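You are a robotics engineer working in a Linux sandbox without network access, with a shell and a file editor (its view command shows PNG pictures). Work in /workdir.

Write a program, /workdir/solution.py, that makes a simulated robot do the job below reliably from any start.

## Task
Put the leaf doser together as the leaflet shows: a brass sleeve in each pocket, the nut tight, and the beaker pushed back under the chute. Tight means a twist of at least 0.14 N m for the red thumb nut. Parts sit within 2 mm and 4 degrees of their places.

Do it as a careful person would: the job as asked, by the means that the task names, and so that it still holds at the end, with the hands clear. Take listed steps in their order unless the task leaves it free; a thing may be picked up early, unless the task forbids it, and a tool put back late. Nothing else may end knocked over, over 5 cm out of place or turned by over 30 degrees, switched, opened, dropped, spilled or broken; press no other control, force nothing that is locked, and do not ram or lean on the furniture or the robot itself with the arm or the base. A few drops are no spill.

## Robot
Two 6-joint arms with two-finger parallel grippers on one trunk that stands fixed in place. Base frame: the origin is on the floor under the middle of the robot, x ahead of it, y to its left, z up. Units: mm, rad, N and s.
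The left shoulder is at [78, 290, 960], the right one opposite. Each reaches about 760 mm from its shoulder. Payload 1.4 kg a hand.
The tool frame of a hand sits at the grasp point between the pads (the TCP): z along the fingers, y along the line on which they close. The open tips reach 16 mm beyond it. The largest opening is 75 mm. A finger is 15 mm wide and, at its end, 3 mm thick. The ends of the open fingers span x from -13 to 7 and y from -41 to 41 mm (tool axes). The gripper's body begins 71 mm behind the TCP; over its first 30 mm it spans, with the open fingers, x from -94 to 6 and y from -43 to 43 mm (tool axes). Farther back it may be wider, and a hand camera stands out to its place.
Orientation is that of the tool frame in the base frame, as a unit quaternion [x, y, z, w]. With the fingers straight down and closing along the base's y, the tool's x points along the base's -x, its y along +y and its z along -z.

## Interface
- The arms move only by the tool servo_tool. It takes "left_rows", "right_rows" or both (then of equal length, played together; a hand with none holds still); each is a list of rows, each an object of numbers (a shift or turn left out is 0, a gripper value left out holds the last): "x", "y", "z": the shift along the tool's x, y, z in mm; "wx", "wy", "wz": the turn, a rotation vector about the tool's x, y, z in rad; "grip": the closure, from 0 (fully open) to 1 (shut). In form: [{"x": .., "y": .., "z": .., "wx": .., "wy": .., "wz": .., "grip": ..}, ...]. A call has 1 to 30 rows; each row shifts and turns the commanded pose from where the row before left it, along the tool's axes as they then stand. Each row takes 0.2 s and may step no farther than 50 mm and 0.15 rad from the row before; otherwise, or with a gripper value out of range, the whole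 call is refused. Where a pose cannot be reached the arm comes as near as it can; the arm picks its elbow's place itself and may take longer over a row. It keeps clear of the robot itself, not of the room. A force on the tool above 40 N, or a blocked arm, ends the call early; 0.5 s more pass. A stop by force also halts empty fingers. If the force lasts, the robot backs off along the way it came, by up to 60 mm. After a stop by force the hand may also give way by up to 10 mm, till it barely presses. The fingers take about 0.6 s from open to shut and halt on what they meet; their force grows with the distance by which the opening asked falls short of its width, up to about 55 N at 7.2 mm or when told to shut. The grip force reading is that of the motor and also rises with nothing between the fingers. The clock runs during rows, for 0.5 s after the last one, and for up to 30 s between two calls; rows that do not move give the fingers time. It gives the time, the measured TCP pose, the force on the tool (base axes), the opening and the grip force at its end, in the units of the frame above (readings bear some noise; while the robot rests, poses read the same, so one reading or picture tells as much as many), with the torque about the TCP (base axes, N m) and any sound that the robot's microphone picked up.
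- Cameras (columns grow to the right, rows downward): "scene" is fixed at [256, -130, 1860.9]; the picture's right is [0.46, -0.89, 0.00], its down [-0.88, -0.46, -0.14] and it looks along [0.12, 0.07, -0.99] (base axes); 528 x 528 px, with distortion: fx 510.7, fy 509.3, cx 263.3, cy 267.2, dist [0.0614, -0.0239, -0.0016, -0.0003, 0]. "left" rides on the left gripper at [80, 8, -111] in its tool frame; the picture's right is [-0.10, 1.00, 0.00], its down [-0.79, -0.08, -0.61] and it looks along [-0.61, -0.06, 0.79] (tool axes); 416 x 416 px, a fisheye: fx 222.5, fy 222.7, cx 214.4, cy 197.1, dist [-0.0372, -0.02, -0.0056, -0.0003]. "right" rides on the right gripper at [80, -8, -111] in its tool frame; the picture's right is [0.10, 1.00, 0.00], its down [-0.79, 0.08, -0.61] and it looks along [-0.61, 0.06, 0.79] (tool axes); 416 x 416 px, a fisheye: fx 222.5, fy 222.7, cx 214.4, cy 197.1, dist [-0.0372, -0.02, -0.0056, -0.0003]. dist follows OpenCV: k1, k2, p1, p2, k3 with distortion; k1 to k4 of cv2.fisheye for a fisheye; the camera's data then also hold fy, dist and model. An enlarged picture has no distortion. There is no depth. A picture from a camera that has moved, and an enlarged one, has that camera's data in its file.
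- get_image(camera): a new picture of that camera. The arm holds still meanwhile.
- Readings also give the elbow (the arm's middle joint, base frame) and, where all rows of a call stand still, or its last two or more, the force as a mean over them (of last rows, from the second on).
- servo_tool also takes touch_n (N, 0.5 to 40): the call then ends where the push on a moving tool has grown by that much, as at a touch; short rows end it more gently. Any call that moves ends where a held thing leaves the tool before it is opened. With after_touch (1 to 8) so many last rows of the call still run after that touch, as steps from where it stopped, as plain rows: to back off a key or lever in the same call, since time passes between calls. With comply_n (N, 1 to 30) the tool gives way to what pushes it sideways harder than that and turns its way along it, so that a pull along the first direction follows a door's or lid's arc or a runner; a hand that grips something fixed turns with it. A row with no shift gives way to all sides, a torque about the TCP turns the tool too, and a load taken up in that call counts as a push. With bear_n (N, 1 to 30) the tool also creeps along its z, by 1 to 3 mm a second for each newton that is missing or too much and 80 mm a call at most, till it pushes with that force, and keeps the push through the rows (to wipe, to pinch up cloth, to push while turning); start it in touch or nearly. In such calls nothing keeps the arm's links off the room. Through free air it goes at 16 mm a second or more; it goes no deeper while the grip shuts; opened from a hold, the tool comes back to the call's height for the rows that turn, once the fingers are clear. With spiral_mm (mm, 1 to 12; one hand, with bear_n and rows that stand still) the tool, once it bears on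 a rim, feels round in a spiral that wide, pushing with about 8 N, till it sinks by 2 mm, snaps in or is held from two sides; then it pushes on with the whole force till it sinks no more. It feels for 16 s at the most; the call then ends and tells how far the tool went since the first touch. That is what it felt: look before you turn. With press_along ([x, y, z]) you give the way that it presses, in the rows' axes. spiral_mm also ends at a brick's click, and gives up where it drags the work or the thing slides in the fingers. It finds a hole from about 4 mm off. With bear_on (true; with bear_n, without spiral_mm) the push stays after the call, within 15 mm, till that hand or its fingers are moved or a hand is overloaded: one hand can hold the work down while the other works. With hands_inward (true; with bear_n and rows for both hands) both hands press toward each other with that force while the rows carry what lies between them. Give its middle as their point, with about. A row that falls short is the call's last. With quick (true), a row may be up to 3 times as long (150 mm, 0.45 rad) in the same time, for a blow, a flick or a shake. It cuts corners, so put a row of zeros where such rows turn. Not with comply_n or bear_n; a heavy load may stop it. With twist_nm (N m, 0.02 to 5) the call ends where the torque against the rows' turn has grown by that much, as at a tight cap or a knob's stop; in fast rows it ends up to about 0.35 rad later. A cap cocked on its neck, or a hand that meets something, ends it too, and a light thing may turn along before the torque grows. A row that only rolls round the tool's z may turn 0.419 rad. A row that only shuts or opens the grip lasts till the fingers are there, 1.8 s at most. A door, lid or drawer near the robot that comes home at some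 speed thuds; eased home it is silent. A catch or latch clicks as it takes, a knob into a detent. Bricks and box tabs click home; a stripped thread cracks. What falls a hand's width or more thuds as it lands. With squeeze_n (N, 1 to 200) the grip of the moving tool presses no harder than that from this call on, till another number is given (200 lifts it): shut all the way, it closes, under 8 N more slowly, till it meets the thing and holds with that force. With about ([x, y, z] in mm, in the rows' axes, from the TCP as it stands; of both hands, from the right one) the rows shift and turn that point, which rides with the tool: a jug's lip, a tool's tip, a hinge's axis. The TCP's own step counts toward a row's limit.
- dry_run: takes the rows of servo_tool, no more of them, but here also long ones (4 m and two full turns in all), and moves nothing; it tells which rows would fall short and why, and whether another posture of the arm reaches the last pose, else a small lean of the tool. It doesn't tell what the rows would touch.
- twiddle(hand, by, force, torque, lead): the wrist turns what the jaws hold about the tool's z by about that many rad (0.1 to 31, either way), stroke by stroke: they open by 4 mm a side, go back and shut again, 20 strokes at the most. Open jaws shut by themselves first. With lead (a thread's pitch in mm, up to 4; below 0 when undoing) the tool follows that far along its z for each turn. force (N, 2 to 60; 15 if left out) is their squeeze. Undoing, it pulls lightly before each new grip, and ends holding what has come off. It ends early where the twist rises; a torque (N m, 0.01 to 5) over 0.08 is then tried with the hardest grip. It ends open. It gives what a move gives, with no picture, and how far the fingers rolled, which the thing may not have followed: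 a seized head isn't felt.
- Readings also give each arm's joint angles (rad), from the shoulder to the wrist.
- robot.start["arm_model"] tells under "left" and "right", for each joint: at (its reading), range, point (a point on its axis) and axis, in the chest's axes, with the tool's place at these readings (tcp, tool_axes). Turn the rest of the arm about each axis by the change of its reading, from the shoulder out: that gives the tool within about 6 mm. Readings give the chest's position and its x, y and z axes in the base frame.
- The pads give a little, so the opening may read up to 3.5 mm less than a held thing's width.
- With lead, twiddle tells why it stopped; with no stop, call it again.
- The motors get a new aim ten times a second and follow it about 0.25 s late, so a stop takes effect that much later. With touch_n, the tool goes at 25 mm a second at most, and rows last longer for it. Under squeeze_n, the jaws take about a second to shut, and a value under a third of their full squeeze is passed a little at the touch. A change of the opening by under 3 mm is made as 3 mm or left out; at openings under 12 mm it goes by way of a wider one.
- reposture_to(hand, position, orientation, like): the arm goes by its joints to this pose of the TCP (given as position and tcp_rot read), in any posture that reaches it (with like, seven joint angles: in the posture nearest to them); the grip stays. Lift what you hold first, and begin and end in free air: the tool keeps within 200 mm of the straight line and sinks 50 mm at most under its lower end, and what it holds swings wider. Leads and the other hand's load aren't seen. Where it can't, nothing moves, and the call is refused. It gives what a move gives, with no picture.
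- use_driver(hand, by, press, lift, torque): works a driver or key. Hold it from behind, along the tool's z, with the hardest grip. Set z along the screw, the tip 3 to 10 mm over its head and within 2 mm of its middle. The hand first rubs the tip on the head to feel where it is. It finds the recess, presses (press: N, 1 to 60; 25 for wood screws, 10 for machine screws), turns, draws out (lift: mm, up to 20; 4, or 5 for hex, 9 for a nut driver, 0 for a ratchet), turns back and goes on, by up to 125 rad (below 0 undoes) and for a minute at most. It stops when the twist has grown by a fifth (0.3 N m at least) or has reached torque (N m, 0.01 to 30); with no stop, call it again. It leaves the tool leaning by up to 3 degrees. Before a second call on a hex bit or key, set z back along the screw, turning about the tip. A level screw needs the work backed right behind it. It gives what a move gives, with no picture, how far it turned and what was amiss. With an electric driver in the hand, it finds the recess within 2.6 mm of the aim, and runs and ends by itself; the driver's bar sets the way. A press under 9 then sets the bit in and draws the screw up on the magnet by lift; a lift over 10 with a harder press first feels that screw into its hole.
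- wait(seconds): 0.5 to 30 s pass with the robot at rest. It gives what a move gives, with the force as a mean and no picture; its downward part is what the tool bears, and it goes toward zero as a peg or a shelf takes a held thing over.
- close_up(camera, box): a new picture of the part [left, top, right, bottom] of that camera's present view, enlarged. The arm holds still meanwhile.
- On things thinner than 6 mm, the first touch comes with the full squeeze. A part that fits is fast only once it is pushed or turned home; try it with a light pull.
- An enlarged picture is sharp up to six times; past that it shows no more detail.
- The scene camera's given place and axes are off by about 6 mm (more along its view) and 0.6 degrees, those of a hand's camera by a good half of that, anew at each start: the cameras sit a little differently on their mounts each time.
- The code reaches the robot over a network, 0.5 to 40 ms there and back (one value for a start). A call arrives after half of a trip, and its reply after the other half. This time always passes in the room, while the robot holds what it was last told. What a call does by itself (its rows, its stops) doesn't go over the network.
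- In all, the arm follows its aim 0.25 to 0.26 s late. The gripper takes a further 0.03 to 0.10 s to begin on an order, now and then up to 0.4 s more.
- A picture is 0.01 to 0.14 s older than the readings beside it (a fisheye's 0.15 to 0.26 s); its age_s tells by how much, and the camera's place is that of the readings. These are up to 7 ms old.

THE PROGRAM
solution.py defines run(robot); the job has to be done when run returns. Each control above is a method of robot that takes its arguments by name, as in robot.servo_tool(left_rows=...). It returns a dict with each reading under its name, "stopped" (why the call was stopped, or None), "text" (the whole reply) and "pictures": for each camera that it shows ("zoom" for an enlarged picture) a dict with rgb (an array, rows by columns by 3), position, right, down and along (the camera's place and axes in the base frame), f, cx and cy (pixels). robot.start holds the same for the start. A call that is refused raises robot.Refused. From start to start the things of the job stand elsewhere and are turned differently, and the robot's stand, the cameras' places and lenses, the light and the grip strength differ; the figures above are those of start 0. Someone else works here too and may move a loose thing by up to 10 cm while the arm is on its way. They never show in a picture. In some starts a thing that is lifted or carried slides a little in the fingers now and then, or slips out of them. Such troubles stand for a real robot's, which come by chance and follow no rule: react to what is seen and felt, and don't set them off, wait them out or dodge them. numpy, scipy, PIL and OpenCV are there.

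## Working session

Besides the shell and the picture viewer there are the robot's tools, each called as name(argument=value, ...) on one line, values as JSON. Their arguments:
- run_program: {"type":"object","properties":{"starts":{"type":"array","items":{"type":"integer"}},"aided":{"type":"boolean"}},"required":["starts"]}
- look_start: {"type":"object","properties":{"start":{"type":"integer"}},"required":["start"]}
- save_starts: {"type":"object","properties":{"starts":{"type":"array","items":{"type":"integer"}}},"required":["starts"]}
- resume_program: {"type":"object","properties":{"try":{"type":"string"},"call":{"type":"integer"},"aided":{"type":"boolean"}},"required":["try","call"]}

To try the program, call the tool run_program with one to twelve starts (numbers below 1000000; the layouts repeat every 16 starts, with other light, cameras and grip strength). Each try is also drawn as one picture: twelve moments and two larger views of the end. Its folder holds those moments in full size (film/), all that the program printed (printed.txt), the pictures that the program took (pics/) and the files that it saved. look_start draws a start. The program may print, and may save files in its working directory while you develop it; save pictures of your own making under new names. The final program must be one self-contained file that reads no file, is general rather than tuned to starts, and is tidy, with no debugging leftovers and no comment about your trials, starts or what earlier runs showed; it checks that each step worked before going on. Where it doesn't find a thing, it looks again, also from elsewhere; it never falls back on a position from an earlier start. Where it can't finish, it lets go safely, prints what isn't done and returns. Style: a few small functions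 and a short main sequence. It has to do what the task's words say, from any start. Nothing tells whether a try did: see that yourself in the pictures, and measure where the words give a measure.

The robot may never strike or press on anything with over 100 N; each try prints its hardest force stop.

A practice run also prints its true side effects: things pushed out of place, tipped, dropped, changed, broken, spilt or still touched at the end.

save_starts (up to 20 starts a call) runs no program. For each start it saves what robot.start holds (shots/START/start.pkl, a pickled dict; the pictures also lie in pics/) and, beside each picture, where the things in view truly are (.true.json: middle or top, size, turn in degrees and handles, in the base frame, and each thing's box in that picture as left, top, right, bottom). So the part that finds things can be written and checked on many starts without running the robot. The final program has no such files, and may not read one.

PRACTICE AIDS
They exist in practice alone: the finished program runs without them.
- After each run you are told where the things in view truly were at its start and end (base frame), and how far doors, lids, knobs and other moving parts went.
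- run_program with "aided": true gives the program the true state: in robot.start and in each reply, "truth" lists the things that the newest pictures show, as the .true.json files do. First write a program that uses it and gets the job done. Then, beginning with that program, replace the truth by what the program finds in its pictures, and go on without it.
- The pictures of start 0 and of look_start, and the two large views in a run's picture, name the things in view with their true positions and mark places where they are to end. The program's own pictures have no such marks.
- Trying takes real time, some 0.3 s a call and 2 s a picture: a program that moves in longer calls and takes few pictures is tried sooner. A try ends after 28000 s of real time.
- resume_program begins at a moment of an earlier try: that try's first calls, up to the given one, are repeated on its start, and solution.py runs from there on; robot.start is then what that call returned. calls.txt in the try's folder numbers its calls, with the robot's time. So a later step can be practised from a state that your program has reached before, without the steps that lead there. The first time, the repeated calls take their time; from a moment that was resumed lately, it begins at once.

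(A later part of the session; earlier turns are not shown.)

```bash
cd /workdir; cat src/f_plan.py src/g_cell.py
```

```text
# ---------------------------------------------------------------- planning

PAD = np.array([-1.5, 0, 8])
DOWN, HEADROOM, CRAMPED = spin(Y, np.pi), 24, 20
ANY_PITCH = [*range(-130, 131, 10), 35, 55, 125, 145]
# Where a part is held: x and y of the spot, the height of the fingers' lowest point, the width, the pitches (degrees).
HOLDS = {
    'sleeve': [(0, 0, 13, 29.8, ANY_PITCH)],
    'chute': [(0, 0, 27.5, 36, ANY_PITCH)],
    'wheel': [(0, 0, 32, 24, range(0, 61, 6))],
    'cover': [(PITCH_CIRCLE, 0, 15, 40, range(0, 61, 6))],
    'nut': [(0, 0, 19, 30.4, ANY_PITCH), (-6, 0, -9, 30, range(128, 145, 2))],
    'hopper': [(0, 0, 14, 30, [*range(-120, -59, 10), *range(80, 121, 10)])] + [
        (0, y, foot, 3, pitches) for y in (39.3, -39.3)
        for foot, pitches in ((99, range(0, 43, 6)), (102, (-24, -12, 48, 54)), (105, (60, 66)))],
    'lid': [(0, 0, 14, 18, range(-30, 76, 5))],
    'beaker': [(0, 0, 24, 43, ANY_PITCH)],
}
# A fallen part may also be pinched by its two ends, this far from its axis.
END_HOLDS = {'sleeve': 8, 'chute': 7, 'nut': 7, 'beaker': 14}
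# How far above its seat a part is clear of the doser, where the close fit begins, and where it is let go.
DEPTHS = {'chute': (39, 33, 13), 'wheel': (55, 43, 0), 'sleeve': (30, 30, 19), 'cover': (25, 12, 0), 'nut': (5, 5, 0.5),
          'hopper': (16, 16, 3), 'lid': (7, 7, 0), 'beaker': (8, 8, 0)}


def symmetries(kind):
    turns = spin(Z, angles({'cover': 1, 'wheel': 5}.get(kind, 36)))
    return np.concatenate([turns, turns @ end_for_end(kind)]) if kind == 'sleeve' else turns


def grasps(kind):
    """The tool's poses on a part, the gap at which to come, and how awkward each is at the seat."""
    found = []
    for x, y, foot, width, pitches in HOLDS[kind]:
        for pitch, yaw in product(np.radians(pitches), {'cover': angles(36), 'wheel': angles(35)[:7]}.get(kind, [0])):
            z = foot + 7.7 * abs(np.cos(pitch)) + 7.1 * abs(np.sin(pitch))
            T = shift(x, y, z) @ spin(Z, yaw) @ spin(Y, -pitch) @ DOWN @ shift(*-PAD)
            awkward = 0.6 * (pitch - (1 if kind == 'beaker' else 0.3)) ** 2 + 3 * max(0, pitch - 1)
            found.append((T, max(width + 22, LEAST_GAP), awkward))
    for side, (up, back, roll) in product((1, -1), ((0, 0, 0), (7, 0, 0), (7, 4, TURN / 72))) if kind in END_HOLDS else ():
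        half = SHAPES[kind].middle[Z]
        T = shift(z=half) @ spin(Z, roll) @ spin(X, side * TURN / 4) @ shift(-up, 0, -END_HOLDS[kind] - back) @ shift(*-PAD)
        found.append((T, 2 * half + 20, np.inf))
    return [np.array(column) for column in zip(*found)]


def way_back(kind, T):
    """The line along which the hand comes to a part and leaves it."""
    return -BACK_OFF * T[..., :3, Z] if kind == 'hopper' else np.zeros_like(T[..., :3, Z]) + (0, 0, BACK_OFF)


def effort(arm, tools, gaps, backs, things, leeway=0):
    """What it costs to work at each tool pose and to come there from tool + back; infinite where it can't be done."""
    costs, k = np.zeros(len(tools)), np.arange(len(tools))
    gaps, backs = gaps + costs, backs + costs[:, None]
    for share in (0, 1, 0.4):
        q = arm.joints_for(shift(*share * backs[k].T) @ tools[k])
        k, q = k[slack(q) > 0.03 - leeway / 100], q[slack(q) > 0.03 - leeway / 100]
        room = arm.clearances(q, gaps[k], things)
        costs[k] += np.exp(-slack(q) / 0.12) + CRAMPED * (slack(q) < 0.07) + 0.05 * q[:, 0] ** 2 + 6 * (1 - q[:, 2]).clip(0)
        costs[k] += 0.01 * np.exp(-room.clip(0) / 6) @ (1 + arm.radii) + CRAMPED * (room.min(1) < 0)
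        k = k[(room + 0.2 * arm.radii).min(1) > -leeway]
    return np.where(np.isin(np.arange(len(tools)), k), costs, np.inf)


def options(arms, kind, poses, things, leeway, lift=0):
    """For each arm and grasp, the least effort over poses that are alike, and which pose that is."""
    holds, gaps, _ = grasps(kind)
    tools = (poses[:, None] @ holds).reshape(-1, 4, 4)
    backs = way_back(kind, tools) if not lift else lift * UP
    costs = np.array([effort(arm, tools, np.tile(gaps, len(poses)), backs, things, leeway) for arm in arms])
    costs = costs.reshape(len(arms), len(poses), -1)
    return costs.min(1), costs.argmin(1)


def at_rest(arms, part, pose, things, leeway=0):
    return options(arms, part.kind, pose @ symmetries(part.kind), things + [Thing(part.kind, pose)], leeway)


def first_to_take(arms, bench, part, leeway):
    """The part itself if it can be gripped, or else the loose neighbour without which it could."""
    for other in sorted(bench.parts, key=lambda other: norm(other.middle - part.middle))[:5]:
        rest = [thing for thing in bench.things(part) if thing is not other]
        if not other.mounted and np.isfinite(at_rest(arms, part, part.pose, rest, leeway)[0].min()):
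            return other
    raise Trouble(f'no way to grip the {part.kind}')


def stages(arms, bench, part):
    """Poses in which the part can be set down in between, on free and level places."""
    spots, radius = bench.spots(30), part.shape.radius
    level = [bench.level(spots + offset) == spots[:, Z] for offset in (spin(Z, angles(12)) @ shift(radius + 20))[:, :3, 3]]
    room = np.min([thing.distance(spots + 12 * UP) for thing in bench.things(part) if thing.kind not in TOPS], 0)
    faults = 1000 * ~np.all(level, 0) + 2 * (abs(spots[:, Y] - bench.pose[Y, 3]) - 460).clip(0) + 10 * (radius + 25 - room).clip(0) - room.clip(0, 120)
    best = {np.argmin(faults + abs(norm(spots[:, :2] - (60, 300 * arm.side), axis=1) - reach))
            for arm, reach in product(arms, (280, 400, 520))}
    return np.array([shift(*spots[k]) @ T for k in best for T in rests(part.kind) if tilt(T) < 2.2])


def plan(arms, bench, wanted, seats, leeway):
    """The first leg of the easiest way to a seat: what to take, with which arm, tool pose and gap, and where to set it
    down if not there. The more leeway there is, the tighter the grasp may be and the more the choice varies."""
    part = first_to_take(arms, bench, wanted, leeway)
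    free, kind, others, (clear, _, release) = part is wanted, part.kind, bench.things(part), DEPTHS[part.kind]
    holds, gaps, awkward = grasps(kind)
    start, which = at_rest(arms, part, part.pose, others, leeway)
    start += RANDOM.uniform(0, leeway ** 2, start.shape)
    goal = options(arms, kind, shift(z=release) @ seats, others, 0, clear - release + HEADROOM)[0] if free else np.inf
    first, stage = start + goal + awkward, None
    if first.min() > 2 * CRAMPED:
        places = stages(arms, bench, part)
        middle = np.array([at_rest(arms, part, T, others)[0] for T in places])
        last = (middle + goal + awkward).min((1, 2)) if free else 1e5 / norm(places[:, :3, 3] - wanted.middle, axis=1) ** 2
        last = np.minimum(last, [2 + ((one + middle).min((1, 2)) + last).min() for one in middle])
        best = np.argmin((start + middle).min((1, 2)) + last)
        if (start + middle[best]).min() + last[best] + CRAMPED / 2 < first.min():
            first, stage = start + middle[best], places[best]
    if not np.isfinite(first.min()):
        raise Trouble(f'no way to take the {kind}')
    a, g = np.unravel_index(first.argmin(), first.shape)
    part.pose = part.pose @ symmetries(kind)[which[a, g]]
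    return part, arms[a], holds[g], gaps[g], stage
# --------------------------------------------------------------- surveying

FIXED = spread(.2, .2, .2, .001, .001, .001)
AHEAD = np.array([535, 0, BOARD_TOP])
SWEEP = [*product((-60, 140), (-150, 150, -400, 400), [0]), (0, 0, DECK_TOP)]


def scene_view(robot, camera, points):
    """One sharp picture of the part of the scene that holds the points."""
    lens = robot.start['pictures']['scene']
    size, points = np.array(lens['rgb'].shape[1::-1]), carry(inv(camera), points)
    u, side = raw_pixels(lens, points), int(300 * lens['f'] / np.median(norm(points, axis=1)))
    u = u[(u > 0).all(1) & (u < size).all(1)]
    corners = np.clip(u.min(0) + np.unique((u - u.min(0)) // (side - 6), axis=0) * (side - 6) - 3, 0, size - side)
    boxes = [(0, 0, *size)] + [(*corner, *corner + side) for corner in corners]
    whole, *tiles = (robot.close_up(camera='scene', box=[int(n) for n in box])['pictures']['zoom'] for box in boxes)
    return View(mosaic(whole, tiles))


def work_space(pose):
    return carry(pose, list(product(range(-180, 261, 20), range(-500, 501, 20), (0, 100))))


def find_bench(wide, sharper):
    """The bench with its leaflet, from a wide sight and a sharper view of the work space; also that view, with its
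    camera placed so as to agree with the bench."""
    shape, corners = SHAPES['stand and board'], np.array(list(product((-65, 65), (-70, 70), [0])))
    guesses = shift(*(AHEAD + corners).T)[:, None] @ spin(Z, np.linspace(-.2, .2, 9))
    pose = locate(wide, shape, guesses.reshape(-1, 4, 4))
    view = sharper(work_space(pose))
    C = fit([view], shape, inv(wide.camera) @ pose, spread(12, 12, 10, .012, .012, .03) + wide.doubt, wide.covers)[0]
    if agreement(view, shape, C, wide.covers) < 0.3:
        raise Trouble('the stand is not in sight')
    seen = wide.camera @ C
    bench = Bench(shift(*seen[:2, 3], BOARD_TOP) @ spin(Z, np.arctan2(seen[Y, X], seen[X, X])))
    sight = Sight(view, bench.pose @ inv(C), wide.covers)
    guesses = bench.pose @ shift(230, 0, -BOARD) @ spin(Z, np.linspace(-.7, .7, 29))
    bench.fixtures.append(Thing('leaflet', locate(sight, SHAPES['leaflet'], guesses)))
    return bench, sight


def viewpoint(arm, things, spot, distance, avoid=(), screens=()):
    """A posture, unlike those to avoid, from which the hand camera looks down on a spot past the screens."""
    q = RANDOM.uniform((-1.2, -0.6, 0.8, -0.3, -1, -1), (1.2, 1.2, 2.4, 1.4, 1, 1), (4000, 6))
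    cameras = arm.tool_at(q) @ arm.mount
    rays = spot - cameras[:, :3, 3]
    away = norm(rays, axis=1)
    sideways = norm(rays / away[:, None] - cameras[:, :3, :3] @ (0, -0.3, 0.95), axis=1)
    costs = 5 * sideways ** 2 + 4 * np.log(away / distance) ** 2 + rays[:, Z] / away
    costs += sum(np.exp(-norm(q - other, axis=1) ** 2) for other in avoid)
    k = np.argsort(costs)[:200]
    lines = spot - np.multiply.outer(np.linspace(0.1, 0.7, 13), rays[k])
    costs = costs[k] + sum(1 - (thing.distance(lines).min(0) / 25).clip(0, 1) for thing in screens)
    return q[k][np.argmin(costs + 100 * (arm.clearances(q[k], FULL_GAP, things).min(1) < 45))]


def calibrate(arm, bench):
    """Looks at the stand from several postures to learn the arm's errors afresh."""
    target, postures = Thing('stand and board', bench.pose), []
    arm.doubt = ERROR_DOUBT.copy()
    for distance in (420, 300, 300):
        postures.append(viewpoint(arm, bench.things(), bench.stand.middle, distance, postures))
        arm.travel(postures[-1], bench.things())
        if not arm.measure([arm.look(bench.stand.points, 30)], target, FIXED, bench.things()):
            print(f'the {arm.name} camera did not make out the stand')
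    arm.park(bench.things())


class Cell:
    """The robot at its bench."""

    def __init__(self, robot):
        self.robot, self.arms, self.postures, self.mishaps = robot, [], [], 0
        self.bench, self.camera = None, camera_pose(robot.start['pictures']['scene'])
        self.arms += [Arm(robot, name, self.arms) for name in SIDES]

    @contextmanager
    def clear_view(self, things):
        """Keeps the arms out of the scene camera's way; an arm ducks where that looks over its shoulder."""
        ducking = [arm for arm in self.arms if self.camera[X, 3] < -250 and self.camera[Y, 3] * arm.side > 400]
        for arm in self.arms:
            arm.park(things)
        try:
            for arm in ducking:
                arm.follow([arm.mirrored(DUCKED)])
            yield
        finally:
            for arm in ducking:
                arm.follow([arm.mirrored(PARKED)])

    def bench_from_afar(self):
        with self.clear_view([]):
            size = self.robot.start['pictures']['scene']['rgb'].shape[1::-1]
            whole = View(self.robot.close_up(camera='scene', box=[0, 0, *size])['pictures']['zoom'])
            self.bench, sight = find_bench(Sight(whole, self.camera), lambda points: scene_view(self.robot, self.camera, points))
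        self.camera = sight.camera
        return sight

    def bench_from_hand(self, arm):
        headroom = [Thing('table', shift(*AHEAD + 200 * UP))]
        self.postures.append(viewpoint(arm, headroom, AHEAD, 560, self.postures))
        arm.travel(self.postures[-1], headroom)
        wide = arm.sight(arm.look(AHEAD, 400), slop=12)
        self.bench, sight = find_bench(wide, lambda points: wide.view)
        return sight

    def get_ready(self):
        """Finds the bench, with a hand camera if the scene camera has failed, and all that is on it."""
        for arm in self.arms:
            arm.follow([arm.mirrored(READY)], FULL_GAP)
            arm.find_fingers()
            arm.park([])
        sight = self.bench_from_hand(self.arms[self.mishaps % 2]) if self.mishaps % 3 else self.bench_from_afar()
        self.bench.update(sight)
        for arm in self.arms:
            calibrate(arm, self.bench)
        for spot in carry(self.bench.pose, SWEEP):
            if self.bench.missing():
                self.inspect(spot, 170)

    def survey(self):
        """Takes stock anew, of the parts and of the arms' errors."""
        with self.clear_view(self.bench.things()):
            view = scene_view(self.robot, self.camera, work_space(self.bench.pose))
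        self.bench.update(Sight(view, self.camera))
        for arm in self.arms:
            calibrate(arm, self.bench)

    def inspect(self, spot, radius, target=None):
        """Looks at a spot with the nearer hand's camera, from a new side each time; gives the parts found."""
        arm = min(self.arms, key=lambda arm: abs(spot[Y] - 300 * arm.side))
        screens = self.bench.things(target) if target else ()
        self.postures.append(viewpoint(arm, self.bench.things(), spot, 2.1 * radius, self.postures, screens))
        try:
            arm.travel(self.postures[-1], self.bench.things(), FULL_GAP)
        except Trouble as trouble:
            print(f'looking: {trouble}')
            return []
        return self.bench.update(arm.sight(arm.look(spot, radius)), target)

    def find(self, kind):
        """A loose part of this kind that has just been seen, from close by if that can be done."""
        bench, self.postures = self.bench, []
        sweep = carry(bench.pose, SWEEP)
        for spot in [None, *sweep, None, *sweep, None]:
            for part in sorted(bench.loose(kind), key=lambda part: abs(np.sin(tilt(part.pose))) + part.middle[X] / 1000):
                found = [other for other in self.inspect(part.middle, 125, part) if other.kind == kind]
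                if found:
                    return found[0]
            self.survey() if spot is None else self.inspect(spot, 170)
        if not bench.loose(kind):
            raise Hopeless(f'the {kind} is nowhere to be seen')
        return bench.loose(kind)[0]
```

```bash
cd /workdir; cat src/h_job.py src/i_main.py
```

```text
# ----------------------------------------------------------------- the job

NUT_SEAT, STROKE = 154.8, 1.22
# What each part goes onto, and where it then sits on that.
SEATS = {
    'chute': ('stand', [shift(-PITCH_CIRCLE, 0, DECK_TOP - 39)]),
    'wheel': ('stand', [shift(z=DECK_TOP)]),
    'sleeve': ('wheel', POCKETS),
    'cover': ('stand', [shift(z=142.4)]),
    'nut': ('stand', [shift(z=NUT_SEAT + 7.3)]),
    'hopper': ('cover', [shift(PITCH_CIRCLE, 0, 12)]),
    'lid': ('hopper', [shift(z=107.9)]),
    'beaker': ('stand', [shift(-97, 0, BASE_TOP)]),
}


def host_of(bench, kind):
    return next(thing for thing in bench.things() if thing.kind == SEATS[kind][0])


def free_seats(bench, kind):
    """The poses on its host at which a part may end, all that look alike included."""
    host = host_of(bench, kind)
    taken = [part.pose[:3, 3] for part in bench.all(kind) if part.mounted]
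    return np.concatenate([seat @ symmetries(kind) for seat in SEATS[kind][1]
                           if all(norm((host.pose @ seat)[:3, 3] - place) > 35 for place in taken)])


def is_reversed(sight, bench, part):
    """Whether the part, turned end for end, suits the picture better."""
    C, covers = inv(sight.camera) @ part.pose, sight.covered_by(bench.things(), part)
    other = fit([sight.view], part.shape, C @ end_for_end(part.kind), spread(2, 2, 2, .05, .05, .05), covers)[0]
    return agreement(sight.view, part.shape, other, covers) > agreement(sight.view, part.shape, C, covers) + 0.03


def take(arm, bench, part, hold, gap, leeway):
    """Looks at the part from close by, grips it and lifts it."""
    goal = part.pose @ hold
    arm.travel(arm.joints_for(shift(*way_back(part.kind, goal)) @ goal), bench.things(), gap)
    view = arm.look(part.points, 12)
    if not arm.measure([view], part, bench.doubt(part, 4), bench.things()):
        raise Trouble(f'the {part.kind} is not where it was')
    if part.kind == 'nut' and abs(part.pose[Z, Z]) < 0.5 and is_reversed(arm.sight(view), bench, part):
        raise Trouble('the nut lies the other way round')
    goal = part.pose @ hold
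    back = way_back(part.kind, goal)
    if not np.isfinite(effort(arm, goal[None], gap, back, bench.things(part), leeway + 2)[0]):
        raise Trouble(f'the {part.kind} cannot be gripped as planned')
    arm.approach(shift(*back / 2) @ goal, back / 2)
    for _ in range(3):
        arm.approach(goal, back)
        if norm(between(arm.tool @ shift(*PAD), goal @ shift(*PAD))[:3]) < 2.2:
            break
    arm.grip(part, shift(y=-carry(inv(arm.tool) @ goal, PAD)[0, Y]) @ inv(arm.tool) @ part.pose, squeeze_n=200)
    arm.lift()
    arm.measure_grasp([arm.look(carry(arm.tool @ arm.grasp, part.shape.points), 12)], bench.things())


def easiest(arm, bench, poses, lift):
    """Of these poses of the held part, the index of the one that the arm reaches best from above."""
    costs = effort(arm, poses @ inv(arm.grasp), arm.gap + 8, lift * UP, bench.things(arm.held), 2)
    if not np.isfinite(costs.min()):
        raise Trouble(f'the {arm.held.kind} cannot be put there as it is held')
    return costs.argmin()


def set_down(arm, bench, places):
    part = arm.held
    poses = np.concatenate([place @ symmetries(part.kind) for place in places])
    pose = poses[easiest(arm, bench, shift(z=4) @ poses, BACK_OFF)]
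    arm.travel(arm.joints_for(shift(z=BACK_OFF) @ pose @ inv(arm.grasp)), bench.things())
    arm.approach(shift(z=10) @ pose @ inv(arm.grasp), (BACK_OFF - 10) * UP)
    arm.approach(shift(z=-4) @ pose @ inv(arm.grasp), BACK_OFF * UP, free=False)
    part.pose = pose
    arm.let_go()
    arm.shift_by(way_back(part.kind, arm.tool))


def look_at_fit(arm, bench, wide=False):
    """Measures the held part and its host; gives how far the part is from its seat."""
    part, host, wide = arm.held, host_of(bench, arm.held.kind), wide or arm.held.kind == 'nut'
    part.pose = arm.tool @ arm.grasp
    views = [arm.look(np.vstack([part.points, carry(host.pose @ part.seat, part.shape.points)]), 12)]
    if wide:
        views.insert(0, arm.look(bench.stand.points[bench.stand.shape.points[:, Z] > 95]))
    arm.measure_grasp(views[::-1], bench.things())
    if wide or host is bench.stand:
        arm.measure(views, bench.stand, FIXED, bench.things())
    if host is not bench.stand:
        arm.measure(views, host, host.doubt(0.3, 0.2, 0.003, 0.05 if host.kind == 'wheel' else 0.005), bench.things())
    part.pose = arm.tool @ arm.grasp
    return part.middle - carry(host.pose @ part.seat, part.shape.middle)[0]


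def come_to(arm, bench, height, aside=(0, 0), free=True):
    """Lowers the held part to a height above its seat."""
    part = arm.held
    goal = shift(*aside, height) @ host_of(bench, part.kind).pose @ part.seat @ inv(arm.grasp)
    arm.approach(goal, min(DEPTHS[part.kind][0] + BACK_OFF - height, BACK_OFF) * UP, free)


def carry_over(arm, bench):
    """Carries the held part over the free seat that the arm reaches best, and anew if it has turned in the fingers."""
    part, host = arm.held, host_of(bench, arm.held.kind)
    seats, (clear, _, release) = free_seats(bench, part.kind), DEPTHS[part.kind]
    for _ in range(3):
        grasp = arm.grasp
        seat = seats[easiest(arm, bench, shift(z=release + 4) @ host.pose @ seats, clear - release - 8 + HEADROOM)]
        arm.travel(arm.line(shift(z=clear) @ host.pose @ seat @ inv(grasp), BACK_OFF * UP)[-1], bench.things())
        part.seat = seat
        come_to(arm, bench, clear + 14)
        look_at_fit(arm, bench, wide=True)
        if norm(between(grasp, arm.grasp)[3:]) < 0.12:
            break


def insert(arm, bench):
    """Feels the held part into its seat and lets go."""
    part, (_, entry, release) = arm.held, DEPTHS[arm.held.kind]
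    for attempt in range(12):
        come_to(arm, bench, entry + 7)
        if not attempt:
            look_at_fit(arm, bench)
        aside = 0.7 * np.sqrt(max(attempt - 1, 0)) * spin(Z, 2.4 * attempt)[:2, X]
        come_to(arm, bench, max(entry - 9, release - 3), aside, free=False)
        offset = look_at_fit(arm, bench)
        if not max(entry - 4, release + 2) < offset[Z] < entry + 11:
            break
    if offset[Z] > max(entry - 4, release + 2):
        raise Trouble(f'the {part.kind} does not go in')
    if offset[Z] > release + 2:
        arm.shift_by((release - 4 - offset[Z]) * UP)
    arm.let_go()
    arm.shift_by(way_back(part.kind, arm.tool))


def is_seated(arm, bench, part, across, up):
    """Whether a part that has been let go is where it should be; if not, it is placed where it was last seen."""
    host, seat, postures = host_of(bench, part.kind), Thing(part.kind, part.pose), [arm.q]
    others, pose = bench.things(part), None
    for count in range(4):
        if count:
            postures.append(viewpoint(arm, bench.things(), seat.middle, 220, postures))
            with suppress(Trouble):
                arm.travel(postures[-1], bench.things(), FULL_GAP)
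        views, seen = [arm.look(seat.points, 35)], Thing(part.kind, seat.pose)
        arm.measure(views, Thing(host.kind, host.pose), FIXED, bench.things(host))
        if arm.measure(views, seen, seen.doubt(2, 5, .03, .03), others):
            pose, off = seen.pose, seen.middle - seat.middle
            if norm(off[:2]) < across and off[Z] < up and tilt(inv(seat.pose) @ pose) < 0.06:
                return True
    part.pose, part.seen = seat.pose if pose is None else pose, pose is not None
    print(f'the {part.kind} is not in its place')
    return False


def nut_height(arm, bench, nut):
    """Measures how far the nut still is above its seat."""
    (cover,) = bench.all('cover')
    views = [arm.look(np.vstack([cover.points, nut.points]), 5)]
    arm.measure(views, Thing('cover', cover.pose), FIXED, bench.things(cover))
    if not arm.measure(views, nut, nut.doubt(.3, 2, .01, .01), bench.things(), 0.25):
        raise Trouble('the nut is not on its stud')
    height = nut.pose[Z, 3] - BOARD_TOP - NUT_SEAT
    nut.pose = bench.pose @ shift(z=NUT_SEAT + height)
    return height


def twist(arm, axis, squeeze):
    """Grips the nut, turns it by one stroke or till the fingers slip, and lets go; gives the torque against the turn."""
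    try:
        arm.set_gap(0, squeeze_n=squeeze)
        arm.glide(arm.joints_for(axis @ spin(Z, np.linspace(0, -STROKE, 16)[1:]) @ inv(axis) @ arm.tool))
        return arm.reply[arm.name + '_torque'][Z]
    finally:
        arm.set_gap(46)


def tighten(arms, bench):
    """Turns the nut down and then, with a firmer grip each time, until it has twice resisted more than it must."""
    (nut,), holds, yaws = bench.all('nut'), grasps('nut')[0], -angles(36)
    tools = (bench.pose @ shift(z=NUT_SEAT - 3.5) @ spin(Z, yaws) @ holds[:, None]).reshape(-1, 4, 4)
    costs = np.array([effort(arm, tools, 46, 14 * UP, bench.things(nut)) for arm in arms]).reshape(2, -1, 36)
    a, g, k = np.unravel_index(sum(np.roll(costs, -i, 2) for i in range(8)).argmin(), costs.shape)
    arm, free, seated = arms[a], [0.05], []

    def unwinding():
        return shift(z=-3.5) @ nut.pose @ spin(Z, yaws[k] - np.linspace(STROKE, 0, 10)) @ holds[g]
    nut.pose = bench.pose @ shift(z=nut.pose[Z, 3] - BOARD_TOP)
    arm.travel(arm.line(unwinding()[-1], 30 * UP)[-1], bench.things(), 46)
    height = nut_height(arm, bench, nut)
    arm.approach(unwinding()[-1], 30 * UP, free=False)
    for count in range(60):
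        with suppress(Trouble):
            (seated if height < 1 else free).append(twist(arm, bench.pose, 30 + 10 * max(0, len(seated) - 4)))
        path = arm.joints_for(unwinding())
        arm.glide(path[norm(path - arm.q, axis=1).argmin():], gap=46)
        if count % 4 == 0 or height < 2.3:
            height = nut_height(arm, bench, nut)
        if np.sum(seated - np.median(free) > (0.2 if len(seated) < 12 else 0.14)) >= 2 and height < 1:
            return arm.shift_by(BACK_OFF * UP)
    raise Trouble('the nut does not get tight')


def push_beaker(arms, bench):
    """Pushes the beaker along the base with the fingertips until it stands in its stop."""
    (beaker,), home = bench.all('beaker'), bench.pose @ shift(0.6 - PITCH_CIRCLE, 0, BASE_TOP)
    pushes = home @ spin(Z, np.linspace(-.3, .3, 7)) @ shift(-18, 0, 20)
    pushes = (pushes[:, None] @ spin(Y, -np.radians(range(50, 76, 5))) @ DOWN @ shift(5, 0, -14.3)).reshape(-1, 4, 4)

    def back():
        return (beaker.pose - home)[:3, 3] * (1, 1, 0) - 11 * home[:3, X]
    for _ in range(3):
        costs = np.array([effort(arm, pushes, 24, back(), bench.things(beaker)) for arm in arms])
        a, k = np.unravel_index((costs + 10 * (pushes[:, :3, Y] @ back() / norm(back())) ** 2).argmin(), costs.shape)
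        arm, end = arms[a], pushes[k]
        arm.travel(arm.joints_for(shift(*back() + 20 * UP) @ end), bench.things(), 24)
        views = [arm.look(beaker.points, 50)]
        arm.measure(views, bench.stand, FIXED, bench.things())
        if not arm.measure(views, beaker, beaker.doubt(2, 0.3, .003, .01), bench.things()):
            break
        way = -back() / norm(back())
        arm.approach(shift(*back()) @ end, 20 * UP)
        arm.shift_by((end - arm.tool)[:3, 3] + 8 * way + 4 * UP)
        arm.shift_by(20 * UP - 50 * way)
        beaker.pose = home
        if is_seated(arm, bench, beaker, 1.8, 3):
            return
        if not beaker.seen or norm(between(home, beaker.pose)[1:3]) > 7:
            break
    beaker.mounted = False
    raise Trouble('the beaker does not reach its stop')
def free_hand(cell, arm):
    """Backs off after a mishap and puts down what is still between the fingers."""
    with suppress(Trouble):
        if not arm.parked:
            arm.shift_by(30 * UP)
    if arm.held and arm.gap > 1.5:
        set_down(arm, cell.bench, stages(cell.arms, cell.bench, arm.held))
    elif arm.held:
        middle = carry(arm.tool, PAD)
        arm.held.pose = shift(*middle[0, :2], cell.bench.level(middle)[0])
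        arm.let_go()


def mount(cell, kind):
    """Gets one part of this kind onto its seat, by way of the table where no single grip will do."""
    bench, part = cell.bench, None
    for _ in range(6):
        host, leeway = host_of(bench, kind), min(0.6 * cell.mishaps, 3)
        part = part if part and part.seen else cell.find(kind)
        part, arm, hold, gap, stage = plan(cell.arms, bench, part, host.pose @ free_seats(bench, kind), leeway)
        take(arm, bench, part, hold, gap, leeway)
        if stage is not None:
            set_down(arm, bench, [stage])
            part.seen = False
            continue
        try:
            carry_over(arm, bench)
            insert(arm, bench)
        except Trouble as trouble:
            if part.seat is None or arm.held and arm.gap > 1.5:
                raise
            print(trouble)
            free_hand(cell, arm)
        part.pose = host.pose @ part.seat
        part.mounted = is_seated(arm, bench, part, 7, 2.5)
        if part.mounted:
            return
        cell.mishaps += 1
    raise Trouble(f'the {kind} does not get to its place')


def persist(cell, action):
    """Does a step; after a mishap it frees the hands and tries again."""
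    cell.mishaps = 0
    while cell.mishaps < 10:
        try:
            for arm in cell.arms if cell.mishaps else ():
                free_hand(cell, arm)
            if cell.bench and cell.mishaps in (4, 7):
                cell.survey()
            return action()
        except Trouble as trouble:
            print(trouble)
            cell.mishaps += 1
    raise Hopeless('that went wrong too often')


def steps(cell):
    """The leaflet's steps, by name."""
    def put(kind):
        return f'put the {kind} in place', lambda: mount(cell, kind)

    def push_back():
        if cell.bench.loose('beaker') or not cell.bench.all('beaker'):
            mount(cell, 'beaker')
        push_beaker(cell.arms, cell.bench)
    return [('find the bench', cell.get_ready), *map(put, ['chute', 'wheel', *['sleeve'] * 5, 'cover', 'nut']),
            ('tighten the nut', lambda: tighten(cell.arms, cell.bench)), *map(put, ['hopper', 'lid']),
            ('push the beaker back', push_back)]


def run(robot):
    cell = Cell(robot)
    left = steps(cell)
    try:
        while left:
            persist(cell, left[0][1])
            left.pop(0)
    except (Hopeless, robot.Refused) as reason:
        print(reason)
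    for arm in cell.arms if cell.bench else ():
        with suppress(Trouble, robot.Refused):
            free_hand(cell, arm)
            arm.park(cell.bench.things())
    print('not done: ' + '; '.join(name for name, _ in left) if left else 'the doser is put together')
```

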